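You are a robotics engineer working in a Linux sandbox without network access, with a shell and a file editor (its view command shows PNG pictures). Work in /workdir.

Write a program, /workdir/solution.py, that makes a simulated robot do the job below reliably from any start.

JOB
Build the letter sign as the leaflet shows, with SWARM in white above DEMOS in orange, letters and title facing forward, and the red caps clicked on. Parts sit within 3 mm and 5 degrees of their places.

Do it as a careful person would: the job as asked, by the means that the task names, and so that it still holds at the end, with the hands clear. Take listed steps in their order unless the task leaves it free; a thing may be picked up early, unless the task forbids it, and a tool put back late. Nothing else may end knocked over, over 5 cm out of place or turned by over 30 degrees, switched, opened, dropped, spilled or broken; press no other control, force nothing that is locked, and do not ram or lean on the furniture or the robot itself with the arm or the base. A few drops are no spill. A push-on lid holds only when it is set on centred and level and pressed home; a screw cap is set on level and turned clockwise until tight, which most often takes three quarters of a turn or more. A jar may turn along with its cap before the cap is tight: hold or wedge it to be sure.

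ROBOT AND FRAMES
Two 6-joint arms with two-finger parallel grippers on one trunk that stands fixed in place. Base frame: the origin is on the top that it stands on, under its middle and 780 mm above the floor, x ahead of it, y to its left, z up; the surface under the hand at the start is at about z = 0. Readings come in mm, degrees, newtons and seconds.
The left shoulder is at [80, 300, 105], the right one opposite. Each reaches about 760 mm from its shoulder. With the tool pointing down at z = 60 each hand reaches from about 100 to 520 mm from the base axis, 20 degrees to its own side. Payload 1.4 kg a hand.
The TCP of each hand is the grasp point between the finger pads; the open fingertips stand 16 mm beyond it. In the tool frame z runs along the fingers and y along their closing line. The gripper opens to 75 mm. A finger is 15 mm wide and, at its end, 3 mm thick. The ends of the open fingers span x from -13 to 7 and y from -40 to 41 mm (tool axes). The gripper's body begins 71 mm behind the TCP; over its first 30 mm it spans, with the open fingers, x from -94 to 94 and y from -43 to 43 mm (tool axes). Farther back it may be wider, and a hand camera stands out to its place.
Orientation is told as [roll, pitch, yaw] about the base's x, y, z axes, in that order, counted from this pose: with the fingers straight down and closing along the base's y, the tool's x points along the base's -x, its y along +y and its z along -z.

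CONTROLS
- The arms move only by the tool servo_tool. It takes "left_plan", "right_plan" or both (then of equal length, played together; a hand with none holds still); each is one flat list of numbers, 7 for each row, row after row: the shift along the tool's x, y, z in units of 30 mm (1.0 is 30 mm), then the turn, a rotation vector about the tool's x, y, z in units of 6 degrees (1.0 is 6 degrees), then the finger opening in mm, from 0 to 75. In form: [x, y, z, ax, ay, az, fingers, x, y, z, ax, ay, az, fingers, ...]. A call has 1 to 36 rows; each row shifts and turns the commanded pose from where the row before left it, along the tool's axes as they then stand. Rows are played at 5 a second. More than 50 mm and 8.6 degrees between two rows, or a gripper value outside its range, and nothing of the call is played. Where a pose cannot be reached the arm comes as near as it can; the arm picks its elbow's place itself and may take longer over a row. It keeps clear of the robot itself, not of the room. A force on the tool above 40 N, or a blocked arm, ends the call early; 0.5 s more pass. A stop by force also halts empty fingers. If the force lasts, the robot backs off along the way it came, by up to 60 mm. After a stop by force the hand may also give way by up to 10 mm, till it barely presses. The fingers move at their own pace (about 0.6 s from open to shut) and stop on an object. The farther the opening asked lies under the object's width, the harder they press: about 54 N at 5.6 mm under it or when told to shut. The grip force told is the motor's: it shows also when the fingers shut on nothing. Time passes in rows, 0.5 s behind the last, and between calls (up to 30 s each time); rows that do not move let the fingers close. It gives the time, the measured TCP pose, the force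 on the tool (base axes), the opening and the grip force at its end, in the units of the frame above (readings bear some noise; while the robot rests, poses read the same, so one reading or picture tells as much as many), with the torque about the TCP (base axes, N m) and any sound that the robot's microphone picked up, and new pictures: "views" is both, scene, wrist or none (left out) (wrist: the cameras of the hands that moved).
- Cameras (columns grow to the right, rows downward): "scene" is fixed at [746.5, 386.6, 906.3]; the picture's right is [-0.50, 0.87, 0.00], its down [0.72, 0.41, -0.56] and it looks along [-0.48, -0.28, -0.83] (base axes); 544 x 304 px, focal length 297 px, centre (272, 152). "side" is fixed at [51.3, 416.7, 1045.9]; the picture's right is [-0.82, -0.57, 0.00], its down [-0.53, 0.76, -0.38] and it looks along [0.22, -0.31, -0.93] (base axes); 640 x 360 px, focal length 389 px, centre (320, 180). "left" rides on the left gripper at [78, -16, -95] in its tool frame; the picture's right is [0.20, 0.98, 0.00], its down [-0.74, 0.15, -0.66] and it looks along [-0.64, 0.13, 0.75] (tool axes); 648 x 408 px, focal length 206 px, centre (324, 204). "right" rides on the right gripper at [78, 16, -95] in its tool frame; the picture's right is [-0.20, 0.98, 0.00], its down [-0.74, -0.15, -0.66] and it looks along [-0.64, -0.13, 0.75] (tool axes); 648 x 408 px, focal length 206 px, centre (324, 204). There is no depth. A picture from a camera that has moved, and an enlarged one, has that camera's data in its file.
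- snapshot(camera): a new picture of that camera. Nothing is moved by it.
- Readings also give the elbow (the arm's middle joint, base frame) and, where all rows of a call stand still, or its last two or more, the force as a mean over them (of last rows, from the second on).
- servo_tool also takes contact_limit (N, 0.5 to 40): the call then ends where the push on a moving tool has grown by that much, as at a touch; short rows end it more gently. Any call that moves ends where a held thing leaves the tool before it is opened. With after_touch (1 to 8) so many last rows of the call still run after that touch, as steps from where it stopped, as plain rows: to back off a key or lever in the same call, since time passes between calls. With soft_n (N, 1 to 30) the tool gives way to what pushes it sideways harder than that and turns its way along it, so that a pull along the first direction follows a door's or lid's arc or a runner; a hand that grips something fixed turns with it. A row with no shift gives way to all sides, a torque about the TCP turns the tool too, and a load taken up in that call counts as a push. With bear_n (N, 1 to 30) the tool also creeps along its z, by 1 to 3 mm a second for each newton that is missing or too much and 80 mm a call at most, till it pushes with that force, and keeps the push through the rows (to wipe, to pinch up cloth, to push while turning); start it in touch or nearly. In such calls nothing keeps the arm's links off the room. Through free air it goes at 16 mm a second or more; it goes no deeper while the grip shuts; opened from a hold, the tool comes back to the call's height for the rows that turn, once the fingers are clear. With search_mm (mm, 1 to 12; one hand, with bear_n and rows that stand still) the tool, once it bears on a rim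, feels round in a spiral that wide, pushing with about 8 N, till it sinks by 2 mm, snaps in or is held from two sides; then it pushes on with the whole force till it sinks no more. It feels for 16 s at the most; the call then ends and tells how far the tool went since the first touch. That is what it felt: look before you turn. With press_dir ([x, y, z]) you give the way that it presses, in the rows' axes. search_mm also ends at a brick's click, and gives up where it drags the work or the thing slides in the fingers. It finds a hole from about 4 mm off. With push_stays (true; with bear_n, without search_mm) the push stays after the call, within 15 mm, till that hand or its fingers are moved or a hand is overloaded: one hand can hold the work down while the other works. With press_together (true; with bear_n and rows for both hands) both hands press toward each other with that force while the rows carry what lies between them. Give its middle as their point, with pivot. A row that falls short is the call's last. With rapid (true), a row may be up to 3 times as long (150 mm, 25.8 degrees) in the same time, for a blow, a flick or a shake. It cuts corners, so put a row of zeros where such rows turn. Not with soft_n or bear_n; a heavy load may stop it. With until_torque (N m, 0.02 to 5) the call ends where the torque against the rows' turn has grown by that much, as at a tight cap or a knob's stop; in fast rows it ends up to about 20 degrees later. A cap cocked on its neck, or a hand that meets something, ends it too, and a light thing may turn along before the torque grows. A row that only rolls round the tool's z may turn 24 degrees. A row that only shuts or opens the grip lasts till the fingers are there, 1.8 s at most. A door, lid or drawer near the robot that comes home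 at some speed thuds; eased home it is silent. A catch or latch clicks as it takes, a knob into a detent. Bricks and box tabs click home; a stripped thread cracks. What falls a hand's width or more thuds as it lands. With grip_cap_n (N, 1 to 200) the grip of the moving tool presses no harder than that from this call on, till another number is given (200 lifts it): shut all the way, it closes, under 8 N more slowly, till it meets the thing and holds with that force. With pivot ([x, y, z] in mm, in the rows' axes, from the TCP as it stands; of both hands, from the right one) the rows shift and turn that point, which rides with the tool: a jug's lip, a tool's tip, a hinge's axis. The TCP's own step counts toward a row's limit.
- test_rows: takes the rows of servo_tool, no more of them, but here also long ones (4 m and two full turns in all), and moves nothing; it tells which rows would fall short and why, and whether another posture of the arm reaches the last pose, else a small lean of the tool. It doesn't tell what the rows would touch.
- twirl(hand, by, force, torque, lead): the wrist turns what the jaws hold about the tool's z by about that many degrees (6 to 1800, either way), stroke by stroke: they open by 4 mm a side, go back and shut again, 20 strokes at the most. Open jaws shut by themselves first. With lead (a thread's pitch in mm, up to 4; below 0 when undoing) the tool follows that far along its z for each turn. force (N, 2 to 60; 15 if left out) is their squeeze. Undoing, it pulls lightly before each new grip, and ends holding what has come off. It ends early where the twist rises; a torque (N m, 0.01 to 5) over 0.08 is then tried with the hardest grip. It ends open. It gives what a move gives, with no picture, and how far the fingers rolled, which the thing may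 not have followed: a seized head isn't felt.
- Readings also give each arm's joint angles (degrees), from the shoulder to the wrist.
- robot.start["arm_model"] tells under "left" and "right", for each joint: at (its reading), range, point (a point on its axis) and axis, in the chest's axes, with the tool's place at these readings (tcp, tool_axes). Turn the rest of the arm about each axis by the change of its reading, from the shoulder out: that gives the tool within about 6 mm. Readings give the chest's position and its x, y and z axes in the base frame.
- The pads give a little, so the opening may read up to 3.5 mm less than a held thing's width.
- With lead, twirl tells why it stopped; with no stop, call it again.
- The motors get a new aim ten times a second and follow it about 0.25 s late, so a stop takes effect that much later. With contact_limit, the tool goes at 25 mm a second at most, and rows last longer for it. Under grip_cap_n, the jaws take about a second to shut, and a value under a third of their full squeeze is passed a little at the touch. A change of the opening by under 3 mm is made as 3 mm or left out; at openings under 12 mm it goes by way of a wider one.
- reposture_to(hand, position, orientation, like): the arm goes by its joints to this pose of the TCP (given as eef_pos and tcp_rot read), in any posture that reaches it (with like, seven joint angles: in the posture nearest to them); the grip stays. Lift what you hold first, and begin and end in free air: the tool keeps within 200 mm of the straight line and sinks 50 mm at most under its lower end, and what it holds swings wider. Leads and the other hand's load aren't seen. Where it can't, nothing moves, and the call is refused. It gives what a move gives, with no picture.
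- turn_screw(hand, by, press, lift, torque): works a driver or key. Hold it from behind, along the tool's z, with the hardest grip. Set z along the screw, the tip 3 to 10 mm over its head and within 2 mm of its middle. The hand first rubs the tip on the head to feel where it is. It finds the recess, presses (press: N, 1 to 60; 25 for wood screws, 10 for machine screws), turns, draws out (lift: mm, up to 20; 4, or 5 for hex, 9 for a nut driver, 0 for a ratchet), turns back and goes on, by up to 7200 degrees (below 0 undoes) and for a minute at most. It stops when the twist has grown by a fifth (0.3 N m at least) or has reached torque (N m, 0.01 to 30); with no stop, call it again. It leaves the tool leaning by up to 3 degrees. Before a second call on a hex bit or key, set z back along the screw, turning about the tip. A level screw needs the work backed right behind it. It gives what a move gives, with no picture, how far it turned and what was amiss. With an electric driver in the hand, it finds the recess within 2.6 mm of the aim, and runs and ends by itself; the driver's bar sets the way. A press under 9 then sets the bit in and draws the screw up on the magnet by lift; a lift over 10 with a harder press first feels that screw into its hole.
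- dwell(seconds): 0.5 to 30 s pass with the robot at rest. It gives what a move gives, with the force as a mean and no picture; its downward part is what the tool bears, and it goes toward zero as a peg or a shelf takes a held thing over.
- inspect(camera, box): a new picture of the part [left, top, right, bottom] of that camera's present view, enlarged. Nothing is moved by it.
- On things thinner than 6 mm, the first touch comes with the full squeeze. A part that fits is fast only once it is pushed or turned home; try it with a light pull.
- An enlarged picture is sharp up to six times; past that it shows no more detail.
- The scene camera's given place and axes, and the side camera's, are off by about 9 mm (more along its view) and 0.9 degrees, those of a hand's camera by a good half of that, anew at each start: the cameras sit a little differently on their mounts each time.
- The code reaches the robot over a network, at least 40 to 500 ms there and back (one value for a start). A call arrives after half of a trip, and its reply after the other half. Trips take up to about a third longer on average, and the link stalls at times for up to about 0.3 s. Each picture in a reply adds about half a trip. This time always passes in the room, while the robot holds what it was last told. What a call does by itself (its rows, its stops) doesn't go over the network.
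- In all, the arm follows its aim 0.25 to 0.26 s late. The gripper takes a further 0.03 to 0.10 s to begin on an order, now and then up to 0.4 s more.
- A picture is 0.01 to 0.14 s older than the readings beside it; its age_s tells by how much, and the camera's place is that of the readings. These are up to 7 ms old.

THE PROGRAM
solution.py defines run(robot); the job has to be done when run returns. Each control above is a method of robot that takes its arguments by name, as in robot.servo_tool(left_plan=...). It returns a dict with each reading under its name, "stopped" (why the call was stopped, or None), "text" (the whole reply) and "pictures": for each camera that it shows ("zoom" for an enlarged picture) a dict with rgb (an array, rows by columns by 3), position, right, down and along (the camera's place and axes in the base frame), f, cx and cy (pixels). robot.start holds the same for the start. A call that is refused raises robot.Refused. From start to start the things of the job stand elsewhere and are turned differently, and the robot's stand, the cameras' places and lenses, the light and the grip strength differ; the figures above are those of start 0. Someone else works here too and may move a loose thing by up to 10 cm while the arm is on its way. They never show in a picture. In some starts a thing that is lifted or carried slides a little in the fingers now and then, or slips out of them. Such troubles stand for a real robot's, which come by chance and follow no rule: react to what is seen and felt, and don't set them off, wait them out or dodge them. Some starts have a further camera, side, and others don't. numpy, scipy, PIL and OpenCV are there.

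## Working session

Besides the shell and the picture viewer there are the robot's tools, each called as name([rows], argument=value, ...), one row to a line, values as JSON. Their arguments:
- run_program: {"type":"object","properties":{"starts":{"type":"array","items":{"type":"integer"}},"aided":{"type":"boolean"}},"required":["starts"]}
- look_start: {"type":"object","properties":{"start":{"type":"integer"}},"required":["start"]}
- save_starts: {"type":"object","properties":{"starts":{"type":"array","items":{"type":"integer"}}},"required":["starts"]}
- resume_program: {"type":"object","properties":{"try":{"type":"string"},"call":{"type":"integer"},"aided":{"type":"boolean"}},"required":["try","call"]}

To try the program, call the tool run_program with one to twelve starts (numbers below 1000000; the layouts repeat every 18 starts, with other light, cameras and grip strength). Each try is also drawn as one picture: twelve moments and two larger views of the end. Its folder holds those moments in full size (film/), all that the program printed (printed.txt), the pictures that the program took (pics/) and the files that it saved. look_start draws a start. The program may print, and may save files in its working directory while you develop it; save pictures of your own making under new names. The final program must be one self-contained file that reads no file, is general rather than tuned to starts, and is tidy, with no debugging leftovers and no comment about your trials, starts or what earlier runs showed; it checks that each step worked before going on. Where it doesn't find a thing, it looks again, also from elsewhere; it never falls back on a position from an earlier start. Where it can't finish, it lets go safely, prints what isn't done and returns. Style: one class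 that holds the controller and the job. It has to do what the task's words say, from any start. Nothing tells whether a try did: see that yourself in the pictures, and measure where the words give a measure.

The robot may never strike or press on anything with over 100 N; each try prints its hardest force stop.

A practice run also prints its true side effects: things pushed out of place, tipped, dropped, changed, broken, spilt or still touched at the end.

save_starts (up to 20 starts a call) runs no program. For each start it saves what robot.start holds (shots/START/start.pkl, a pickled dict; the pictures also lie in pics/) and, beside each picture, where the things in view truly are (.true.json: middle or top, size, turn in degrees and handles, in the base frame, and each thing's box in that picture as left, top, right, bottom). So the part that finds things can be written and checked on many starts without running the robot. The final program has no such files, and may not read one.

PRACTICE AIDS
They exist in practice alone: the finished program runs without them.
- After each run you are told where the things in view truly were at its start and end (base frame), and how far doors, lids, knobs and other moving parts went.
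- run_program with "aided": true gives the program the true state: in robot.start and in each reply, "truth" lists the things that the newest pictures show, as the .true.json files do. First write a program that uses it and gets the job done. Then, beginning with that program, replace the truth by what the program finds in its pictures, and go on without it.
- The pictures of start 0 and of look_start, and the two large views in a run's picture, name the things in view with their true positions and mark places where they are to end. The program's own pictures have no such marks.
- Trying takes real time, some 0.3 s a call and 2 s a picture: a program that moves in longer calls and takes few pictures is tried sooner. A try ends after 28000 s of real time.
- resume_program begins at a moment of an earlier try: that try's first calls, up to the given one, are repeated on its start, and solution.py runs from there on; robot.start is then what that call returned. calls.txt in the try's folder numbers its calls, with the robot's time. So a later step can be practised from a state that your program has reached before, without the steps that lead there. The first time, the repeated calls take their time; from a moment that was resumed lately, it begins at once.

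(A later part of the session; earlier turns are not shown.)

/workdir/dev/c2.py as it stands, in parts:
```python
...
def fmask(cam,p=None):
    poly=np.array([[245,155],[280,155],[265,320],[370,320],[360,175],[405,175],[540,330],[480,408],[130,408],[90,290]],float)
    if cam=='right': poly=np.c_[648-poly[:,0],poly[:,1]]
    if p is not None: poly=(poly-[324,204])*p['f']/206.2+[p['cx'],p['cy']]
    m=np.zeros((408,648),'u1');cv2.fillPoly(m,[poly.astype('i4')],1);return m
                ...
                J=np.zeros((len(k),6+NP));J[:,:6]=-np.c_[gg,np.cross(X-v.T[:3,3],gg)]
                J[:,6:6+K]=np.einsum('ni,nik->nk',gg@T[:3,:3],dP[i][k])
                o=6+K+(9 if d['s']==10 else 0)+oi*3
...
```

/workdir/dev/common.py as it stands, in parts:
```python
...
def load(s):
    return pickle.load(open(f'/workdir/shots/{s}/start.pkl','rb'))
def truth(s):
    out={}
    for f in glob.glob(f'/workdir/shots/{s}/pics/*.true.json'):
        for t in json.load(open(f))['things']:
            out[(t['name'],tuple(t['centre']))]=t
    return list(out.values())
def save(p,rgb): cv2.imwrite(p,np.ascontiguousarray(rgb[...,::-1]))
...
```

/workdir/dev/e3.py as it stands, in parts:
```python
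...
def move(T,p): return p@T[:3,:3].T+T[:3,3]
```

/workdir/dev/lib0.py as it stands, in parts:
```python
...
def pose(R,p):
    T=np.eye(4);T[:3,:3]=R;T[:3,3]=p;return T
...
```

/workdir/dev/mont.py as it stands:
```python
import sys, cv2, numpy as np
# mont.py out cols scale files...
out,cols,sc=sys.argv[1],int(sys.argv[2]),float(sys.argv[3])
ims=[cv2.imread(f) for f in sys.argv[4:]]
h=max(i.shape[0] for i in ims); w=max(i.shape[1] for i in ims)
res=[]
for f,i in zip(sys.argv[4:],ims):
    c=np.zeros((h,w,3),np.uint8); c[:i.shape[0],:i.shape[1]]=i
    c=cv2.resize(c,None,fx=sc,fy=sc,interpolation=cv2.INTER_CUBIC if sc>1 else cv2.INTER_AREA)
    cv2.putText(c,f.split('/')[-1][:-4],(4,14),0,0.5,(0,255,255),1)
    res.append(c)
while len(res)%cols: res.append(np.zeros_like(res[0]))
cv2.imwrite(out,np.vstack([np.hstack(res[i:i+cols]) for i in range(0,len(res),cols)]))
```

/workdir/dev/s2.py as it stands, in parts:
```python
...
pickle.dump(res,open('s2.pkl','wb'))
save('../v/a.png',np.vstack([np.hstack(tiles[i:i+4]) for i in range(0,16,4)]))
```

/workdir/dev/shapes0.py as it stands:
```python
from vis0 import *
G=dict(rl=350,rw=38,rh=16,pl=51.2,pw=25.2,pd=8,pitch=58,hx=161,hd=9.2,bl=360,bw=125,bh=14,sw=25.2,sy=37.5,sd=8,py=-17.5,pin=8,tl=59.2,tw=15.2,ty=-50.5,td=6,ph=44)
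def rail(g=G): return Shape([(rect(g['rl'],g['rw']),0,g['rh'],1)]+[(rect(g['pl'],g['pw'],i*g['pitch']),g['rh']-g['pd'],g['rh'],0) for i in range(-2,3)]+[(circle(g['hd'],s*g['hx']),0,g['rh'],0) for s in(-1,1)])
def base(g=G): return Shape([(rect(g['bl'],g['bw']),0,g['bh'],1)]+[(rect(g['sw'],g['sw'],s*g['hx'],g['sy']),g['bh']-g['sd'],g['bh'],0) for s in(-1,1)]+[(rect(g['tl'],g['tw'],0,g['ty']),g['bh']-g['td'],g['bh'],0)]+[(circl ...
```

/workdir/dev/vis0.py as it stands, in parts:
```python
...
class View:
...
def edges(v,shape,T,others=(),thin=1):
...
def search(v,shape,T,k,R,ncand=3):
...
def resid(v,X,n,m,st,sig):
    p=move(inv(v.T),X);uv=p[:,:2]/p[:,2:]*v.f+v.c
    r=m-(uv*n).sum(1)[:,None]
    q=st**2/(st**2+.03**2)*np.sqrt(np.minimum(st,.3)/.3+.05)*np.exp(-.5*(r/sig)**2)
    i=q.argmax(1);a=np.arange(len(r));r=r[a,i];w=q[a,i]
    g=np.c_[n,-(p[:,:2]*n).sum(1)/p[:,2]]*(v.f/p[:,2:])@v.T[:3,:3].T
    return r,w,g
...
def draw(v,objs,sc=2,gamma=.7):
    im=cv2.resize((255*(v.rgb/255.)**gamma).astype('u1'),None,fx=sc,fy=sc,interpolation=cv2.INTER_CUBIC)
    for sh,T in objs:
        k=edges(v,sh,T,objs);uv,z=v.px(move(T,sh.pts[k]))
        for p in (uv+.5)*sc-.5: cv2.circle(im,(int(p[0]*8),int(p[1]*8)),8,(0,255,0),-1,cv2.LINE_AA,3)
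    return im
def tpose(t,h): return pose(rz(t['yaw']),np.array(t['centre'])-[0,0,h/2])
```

View /workdir/v/a.png

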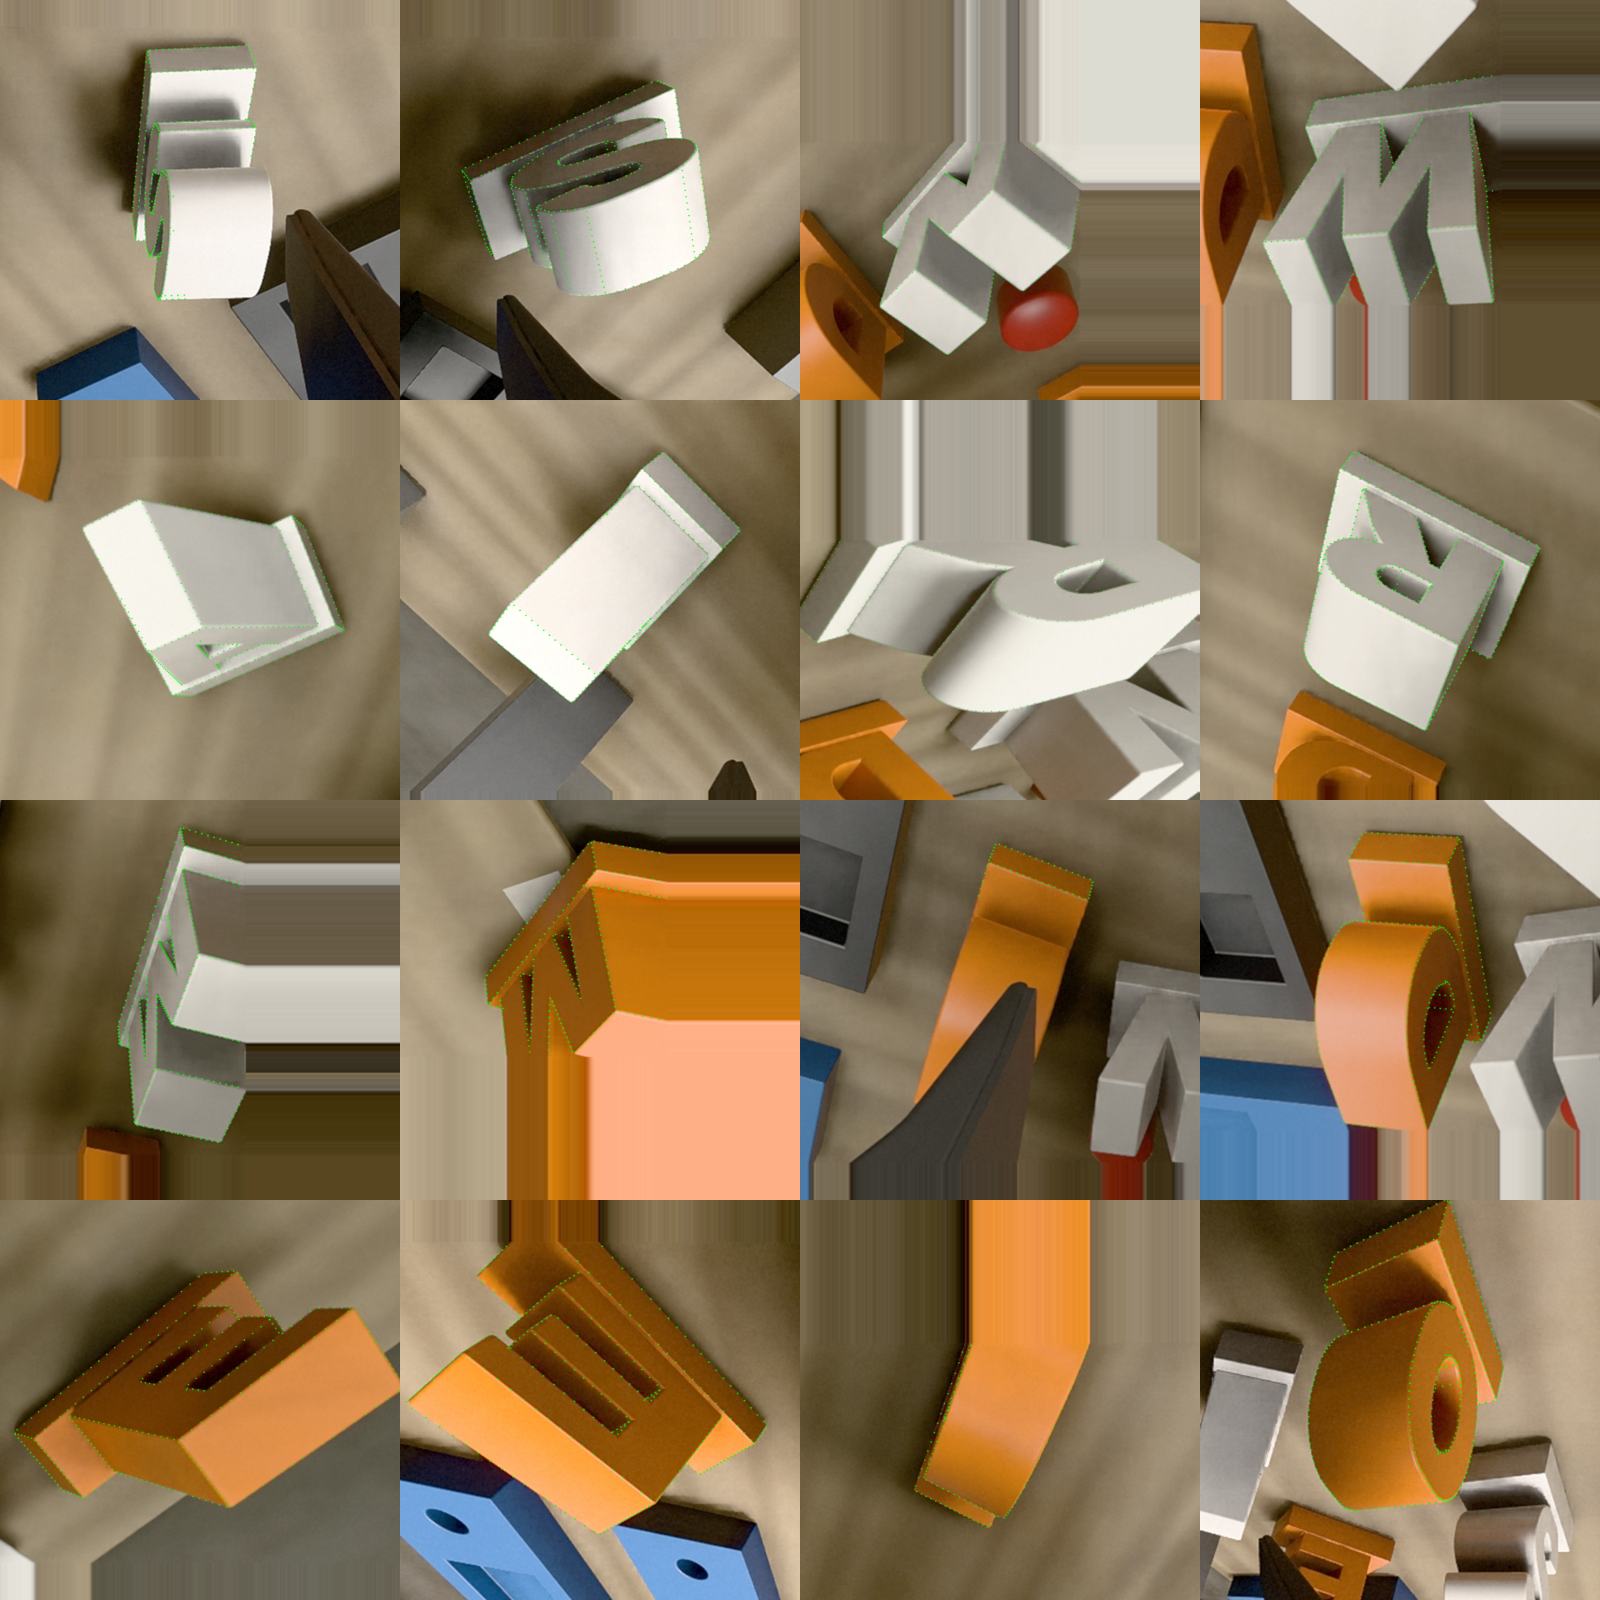

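```bash
cd /workdir/dev; cat > s3.py <<'EOF'
from shapes1 import *
from c2 import fmask
res=pickle.load(open('s2.pkl','rb'))
im=np.full((1000,2000,3),255,'u1')
for n,(k,(loops,th,fh,fw,fd)) in enumerate(res.items()):
    print(k,[np.round(l+[0,.6],1).tolist() for l in loops])
    for l in loops:
        p=(np.c_[l[:,0]*9+250+n%4*500,480-l[:,1]*9+n//4*500]).astype('i4');cv2.polylines(im,[p],True,(0,0,0),1,cv2.LINE_AA)
save('../v/b.png',cv2.resize(im,None,fx=.6,fy=.6,interpolation=cv2.INTER_AREA))
S=pickle.load(open('s1.pkl','rb'))+[dict(d,tag='') for d in pickle.load(open('c2.pkl','rb'))[0] if 'up' in d and 'zoom' in d]
tiles=[]
for name,fn,par,H0,fix in (('title block',block,[58.,14,28],28,[1e6,.1,.1]),('square riser',riser,[70.,24,7.8,98],98,[.1,10,.1,10])):
    par=np.array(par);V=[]
    for d in S:
        if d['sc']<.3: continue
        for t in truth(d['s']):
            if t['name']!=name or t['tilt']: continue
            pj=json.load(open(d['zoom'][:-4]+'.json'));T=tpose(t,H0)
            Pc=move(inv(d['T'])@T,np.array([[0,0,H0/2]]))[0];uv=Pc[:2]/Pc[2]*pj['f']+[pj['cx'],pj['cy']]
            if Pc[2]<0 or not(40<uv[0]<608 and 40<uv[1]<368) or pj['f']/Pc[2]<1.3: continue
            p=pic(d['zoom']);v=View(p);v.mask=fmask(d['cam'],p);v.T=d['T'].copy();V.append([v,T,pj['f']/Pc[2]])
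    for it,(R,sig) in enumerate(((5,2.5),(4,2),(3,1.2),(2,.8),(1.5,.5),(1.2,.35),(1,.3),(1,.25))):
        sh=fn(*par);K=len(par);dP=np.stack([(fn(*(par+1e-5*e)).pts-sh.pts)/1e-5 if len(fn(*(par+1e-5*e)).pts)==len(sh.pts) else -(fn(*(par-1e-5*e)).pts-sh.pts)/1e-5 for e in np.eye(K)],-1)
        HH=np.zeros((K,K));bb=np.zeros(K);ups=[];sc=[]
        for e in V:
            v,T,z=e;k=edges(v,sh,T)
            if len(k)<40: ups.append(None);sc.append(0);continue
            n,m,st=search(v,sh,T,k,int(R*z+2))
            for rep in range(3):
                X=move(T,sh.pts[k]);r,w,g=resid(v,X,n,m,st*2,sig*z+.3)
                J=np.c_[g,np.cross(X-T[:3,3],g),np.einsum('ni,nik->nk',g@T[:3,:3],dP[k])]
                H=J.T@(J*w[:,None]);b=J.T@(w*r);Hi=np.linalg.inv(H[:6,:6]+np.diag([.3]*3+[30000]*3))
                if rep<2: y=Hi@b[:6];T=pose(Ro.from_rotvec(y[3:]).as_matrix()@T[:3,:3],T[:3,3]+y[:3]);e[1]=T
            sc.append(w.mean());HH+=H[6:,6:]-H[6:,:6]@Hi@H[:6,6:];bb+=b[6:]-H[6:,:6]@Hi@b[:6];ups.append((Hi@b[:6],Hi@H[:6,6:]))
        x=np.linalg.solve(HH+np.diag(fix),bb);par=par+x
        for e,u in zip(V,ups):
            if u: y=u[0]-u[1]@x;T=e[1];e[1]=pose(Ro.from_rotvec(y[3:]).as_matrix()@T[:3,:3],T[:3,3]+y[:3])
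    print(name,len(V),par,np.mean(sc))
    for i in np.argsort([-s*e[2] for s,e in zip(sc,V)])[:8]:
        v,T,z=V[i];uv=v.px(move(T,np.array([[0,0,H0/2]])))[0][0];im=draw(v,[(fn(*par),T)],2,.5);h=int(z*(40+H0/5)*2)
        im=cv2.getRectSubPix(im,(2*h,2*h),tuple(map(float,uv*2)));tiles.append(cv2.resize(im,(400,400),interpolation=cv2.INTER_AREA))
save('../v/a.png',np.vstack([np.hstack(tiles[i:i+4]) for i in range(0,16,4)]))
EOF
time python3 s3.py
```

```text
s [[[-17.4, 23.3], [-6.1, 24.1], [-5.4, 20.8], [-1.3, 20.0], [5.4, 19.4], [6.0, 23.7], [3.6, 25.9], [-0.3, 27.2], [-8.0, 29.7], [-13.1, 32.2], [-16.3, 39.1], [-15.1, 44.5], [-9.8, 49.6], [-0.6, 51.0], [9.0, 49.9], [14.8, 45.1], [16.4, 39.6], [5.7, 38.9], [4.6, 41.8], [1.1, 43.3], [-4.2, 43.0], [-5.7, 40.8], [-4.1, 38.2], [1.6, 36.4], [8.3, 34.0], [15.8, 28.5], [17.6, 22.4], [15.6, 16.9], [8.9, 12.4], [0.0, 10.8], [-8.4, 11.6], [-15.0, 16.1]]]
w [[[-24.7, 50.9], [-14.1, 50.8], [-10.5, 29.1], [-5.2, 50.8], [5.4, 50.7], [10.5, 29.1], [14.2, 50.8], [24.9, 50.8], [16.5, 11.4], [5.5, 11.0], [-0.0, 35.1], [-5.3, 11.6], [-16.4, 11.3]]]
a [[[-20.9, 11.1], [-6.7, 50.5], [6.7, 50.6], [20.9, 11.0], [9.0, 10.8], [6.7, 18.0], [-6.7, 18.1], [-9.2, 10.7]], [[-4.3, 27.0], [0.0, 41.1], [4.3, 26.9]]]
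r [[[-18.6, 51.0], [2.0, 50.9], [7.9, 50.8], [13.0, 48.2], [16.1, 44.1], [16.8, 39.3], [15.6, 35.0], [12.3, 30.9], [8.4, 29.7], [18.6, 11.4], [4.7, 11.8], [-4.3, 27.5], [-6.6, 27.7], [-6.7, 11.6], [-18.6, 11.2]], [[-6.4, 43.6], [0.6, 43.6], [3.3, 42.7], [5.0, 40.0], [4.2, 37.3], [0.6, 34.2], [-7.2, 34.5]]]
m [[[-20.7, 50.8], [-5.2, 50.7], [0.0, 28.4], [5.3, 50.8], [20.7, 50.7], [20.7, 11.4], [10.7, 11.4], [10.8, 39.5], [4.3, 11.6], [-4.2, 11.4], [-10.6, 38.9], [-10.6, 11.6], [-20.7, 11.4]]]
d [[[-17.9, 51.0], [-0.6, 50.9], [4.2, 50.6], [9.9, 48.4], [14.4, 44.3], [17.6, 38.3], [18.2, 30.7], [17.4, 23.8], [14.5, 18.0], [9.6, 14.3], [4.8, 11.9], [-1.8, 11.6], [-18.0, 11.4]], [[-6.3, 42.3], [-2.1, 42.3], [1.2, 41.4], [4.4, 38.4], [6.3, 33.0], [5.5, 27.3], [1.9, 20.9], [-3.3, 19.7], [-6.3, 21.0]]]
e [[[-16.4, 50.9], [15.7, 50.9], [15.7, 42.8], [-4.7, 42.8], [-4.6, 36.0], [13.6, 35.6], [13.7, 27.4], [-4.8, 27.2], [-4.6, 20.9], [16.4, 19.8], [16.4, 11.3], [-16.3, 11.2]]]
o [[[20.0, 32.3], [19.4, 38.2], [16.2, 44.9], [11.5, 48.9], [6.5, 50.8], [0.1, 51.0], [-7.1, 50.7], [-12.7, 48.3], [-16.9, 44.0], [-19.7, 38.1], [-20.2, 31.7], [-19.6, 24.4], [-16.8, 18.0], [-12.8, 14.7], [-7.6, 11.7], [0.0, 11.9], [7.7, 11.7], [12.8, 14.8], [16.9, 18.4], [19.4, 25.2]], [[7.9, 32.8], [6.4, 38.0], [3.2, 41.5], [-0.2, 42.3], [-3.7, 41.3], [-7.1, 37.9], [-8.5, 31.9], [-7.4, 26.8], [-4.5, 21.4], [-0.5, 19.7], [4.8, 21.5], [7.2, 26.0]]]
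title block 20 [58.   13.92 27.02] 0.7888217311918057
square riser 32 [70.37 23.99  8.03 97.76] 0.5812241481350581
real	0m3.045s
user	0m2.997s
sys	0m0.277s
```

View /workdir/v/a.png

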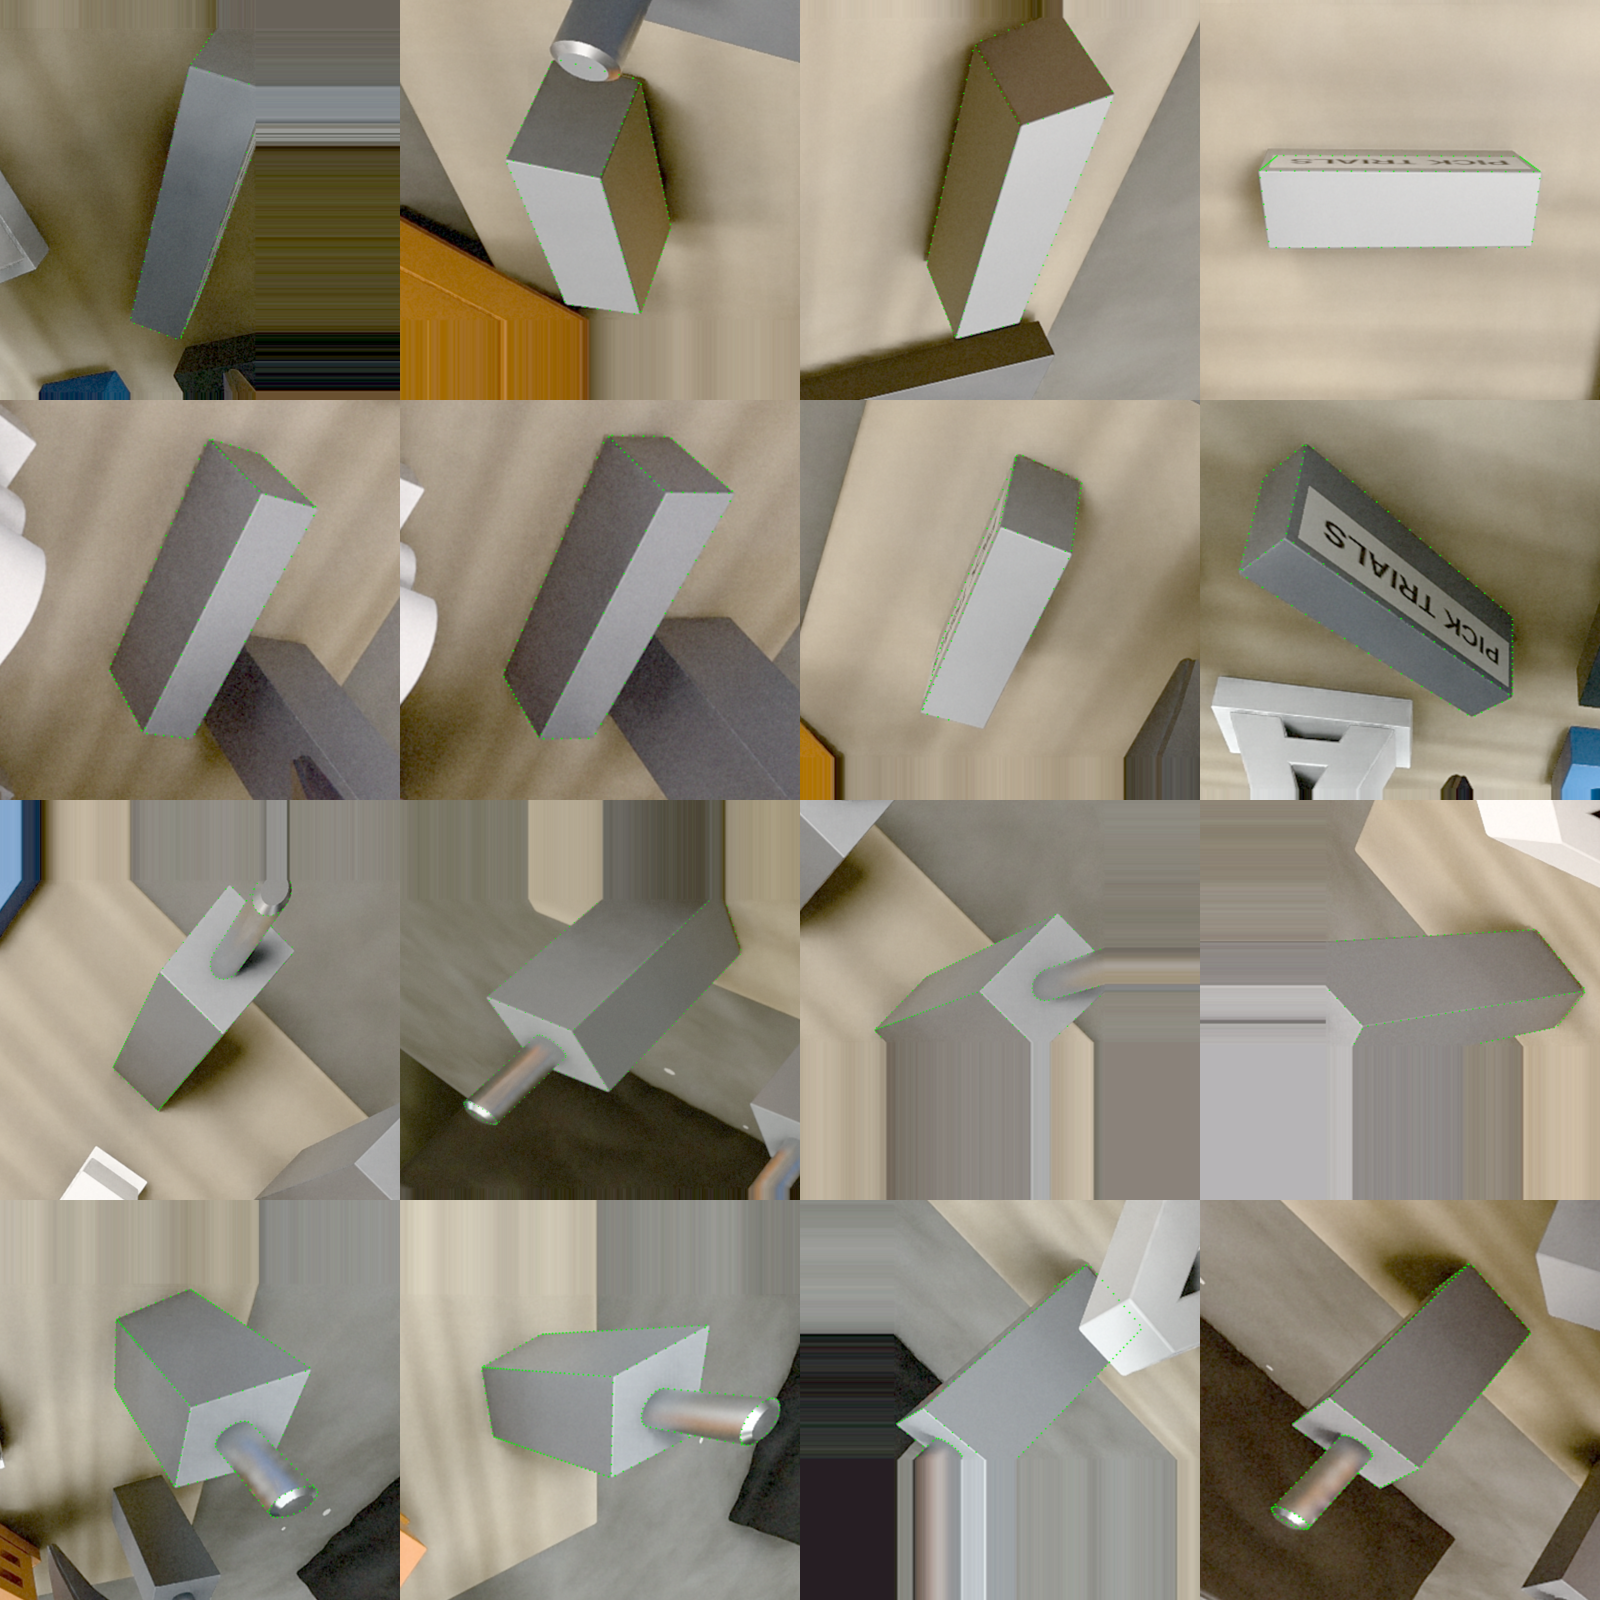

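View /workdir/v/b.png

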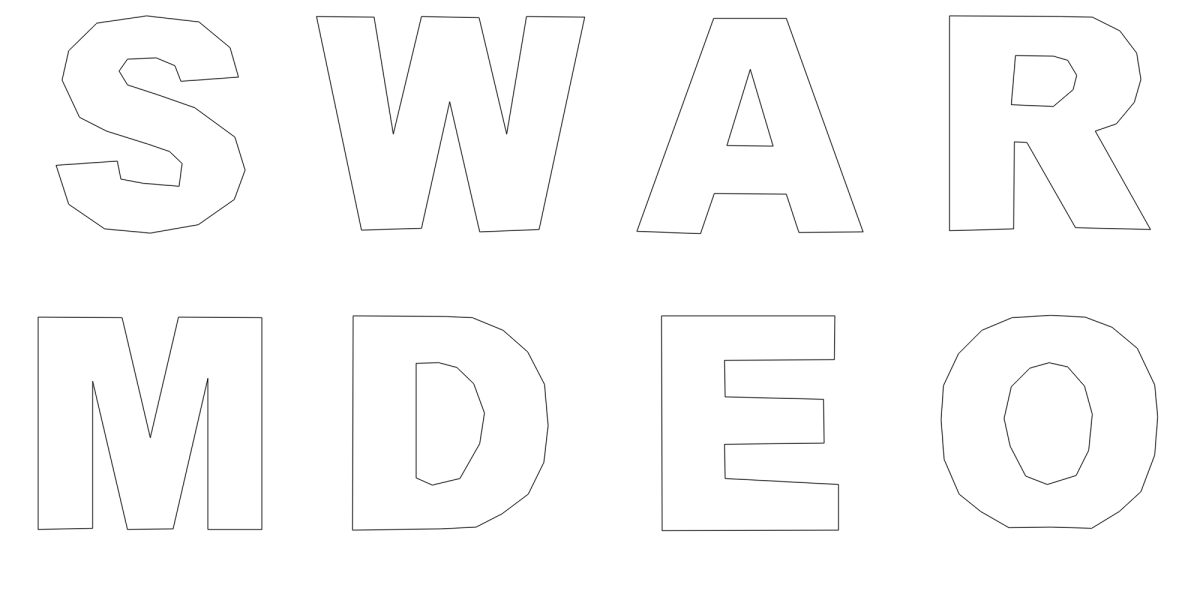

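```bash
cd /workdir/dev; P=../runs/005_start13/pics; python3 mont.py ../v/a.png 2 1.3 $P/144_zoom.png $P/148_zoom.png $P/087_zoom.png $P/092_zoom.png $P/058_zoom.png $P/028_zoom.png
```

```text
(no output)
```

View /workdir/v/a.png

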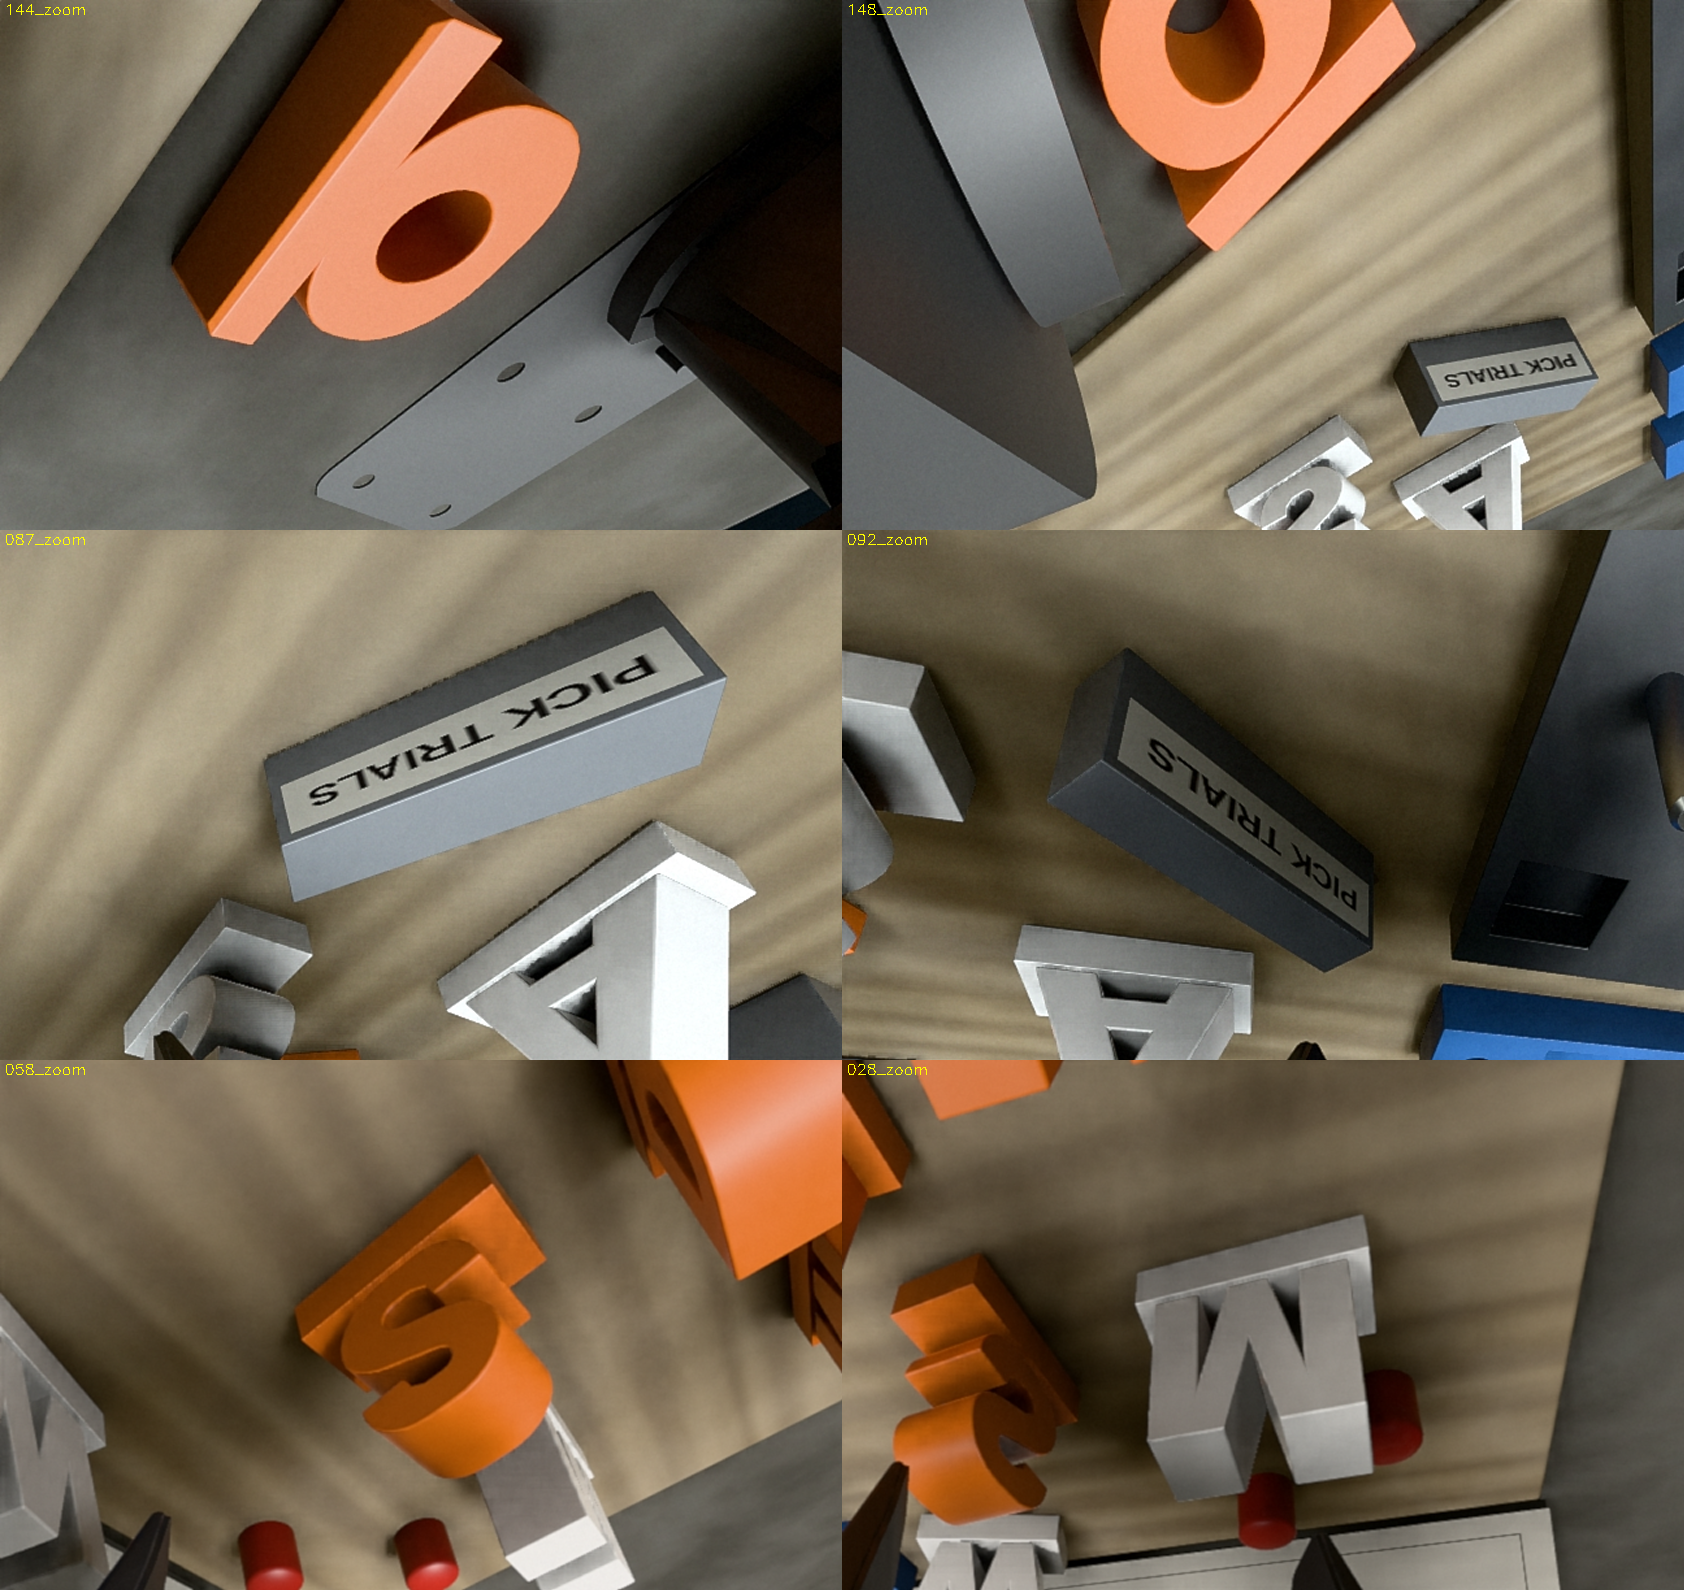

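```bash
cd /workdir/dev; cat > s4.py <<'EOF'
from shapes1 import *
from scipy.optimize import least_squares
S=pickle.load(open('s1.pkl','rb'))+[dict(d,tag='') for d in pickle.load(open('c2.pkl','rb'))[0] if 'up' in d and 'zoom' in d]
tiles=[]
def sil(v,x):
    a=np.arange(48)*np.pi/24;d,h,r=x[2:5]
    prof=[(d/2,0.3)]+[(d/2-r+r*np.cos(t),h-r+r*np.sin(t)) for t in np.linspace(0,np.pi/2,5)]
    P=np.vstack([np.c_[x[0]+R*np.cos(a),x[1]+R*np.sin(a),0*a+6+z] for R,z in prof]);return v.px(P)[0]
dirs=np.c_[np.cos(np.arange(24)*np.pi/12),np.sin(np.arange(24)*np.pi/12)]
for d in S:
    if d['sc']<.4 or d['cam']!='left': continue
    v=View(pic(d['zoom']));v.T=d['T'];im=cv2.GaussianBlur(v.rgb.astype('f4'),(0,0),.7)
    m=((im[...,0]+5)/(np.maximum(im[...,1],im[...,2])+8)>2.3)&(im[...,1]<im[...,2]*1.5+6)
    n,lab,st,c=cv2.connectedComponentsWithStats(m.astype('u1'))
    for i in range(1,n):
        if st[i,4]<900 or st[i,0]<2 or st[i,1]<2 or st[i,0]+st[i,2]>646 or st[i,1]+st[i,3]>406: continue
        p=np.argwhere(lab==i)[:,::-1];sup=(p@dirs.T).max(0)+.5
        ray=v.T[:3,:3]@np.r_[(c[i]-v.c)/v.f,1];X=v.T[:3,3]+ray*(14-v.T[2,3])/ray[2]
        r=least_squares(lambda x:np.r_[(sil(v,x)@dirs.T).max(0)-sup,(x[4]-2)*.5],[X[0],X[1],17,17,2])
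        rms=np.sqrt(np.mean(r.fun**2))
        if rms<.6:
            el=np.degrees(np.arctan2(-ray[2],np.hypot(*ray[:2])))
            print(d['s'],r.x,round(rms,2),round(el),st[i,4])
            tiles.append(cv2.resize(cv2.getRectSubPix((255*(v.rgb/255.)**.6).astype('u1'),(100,100),tuple(c[i])),(250,250),interpolation=cv2.INTER_CUBIC))
tiles=(tiles*2)[:12]
save('../v/a.png',np.vstack([np.hstack(tiles[:6]),np.hstack(tiles[6:])]))
EOF
python3 s4.py; P=../runs/005_start2/pics; Q=../runs/005_start13/pics; python3 mont.py ../v/b.png 3 1 $P/087_zoom.png $P/094_zoom.png $P/097_zoom.png $Q/068_zoom.png $Q/075_zoom.png $Q/079_zoom.png $Q/153_zoom.png $Q/160_zoom.png $Q/163_zoom.png
```

```text
Traceback (most recent call last):
  File "/workdir/dev/s4.py", line 26, in <module>
    save('../v/a.png',np.vstack([np.hstack(tiles[:6]),np.hstack(tiles[6:])]))
                                 ~~~~~~~~~^^^^^^^^^^^
ValueError: need at least one array to concatenate
```

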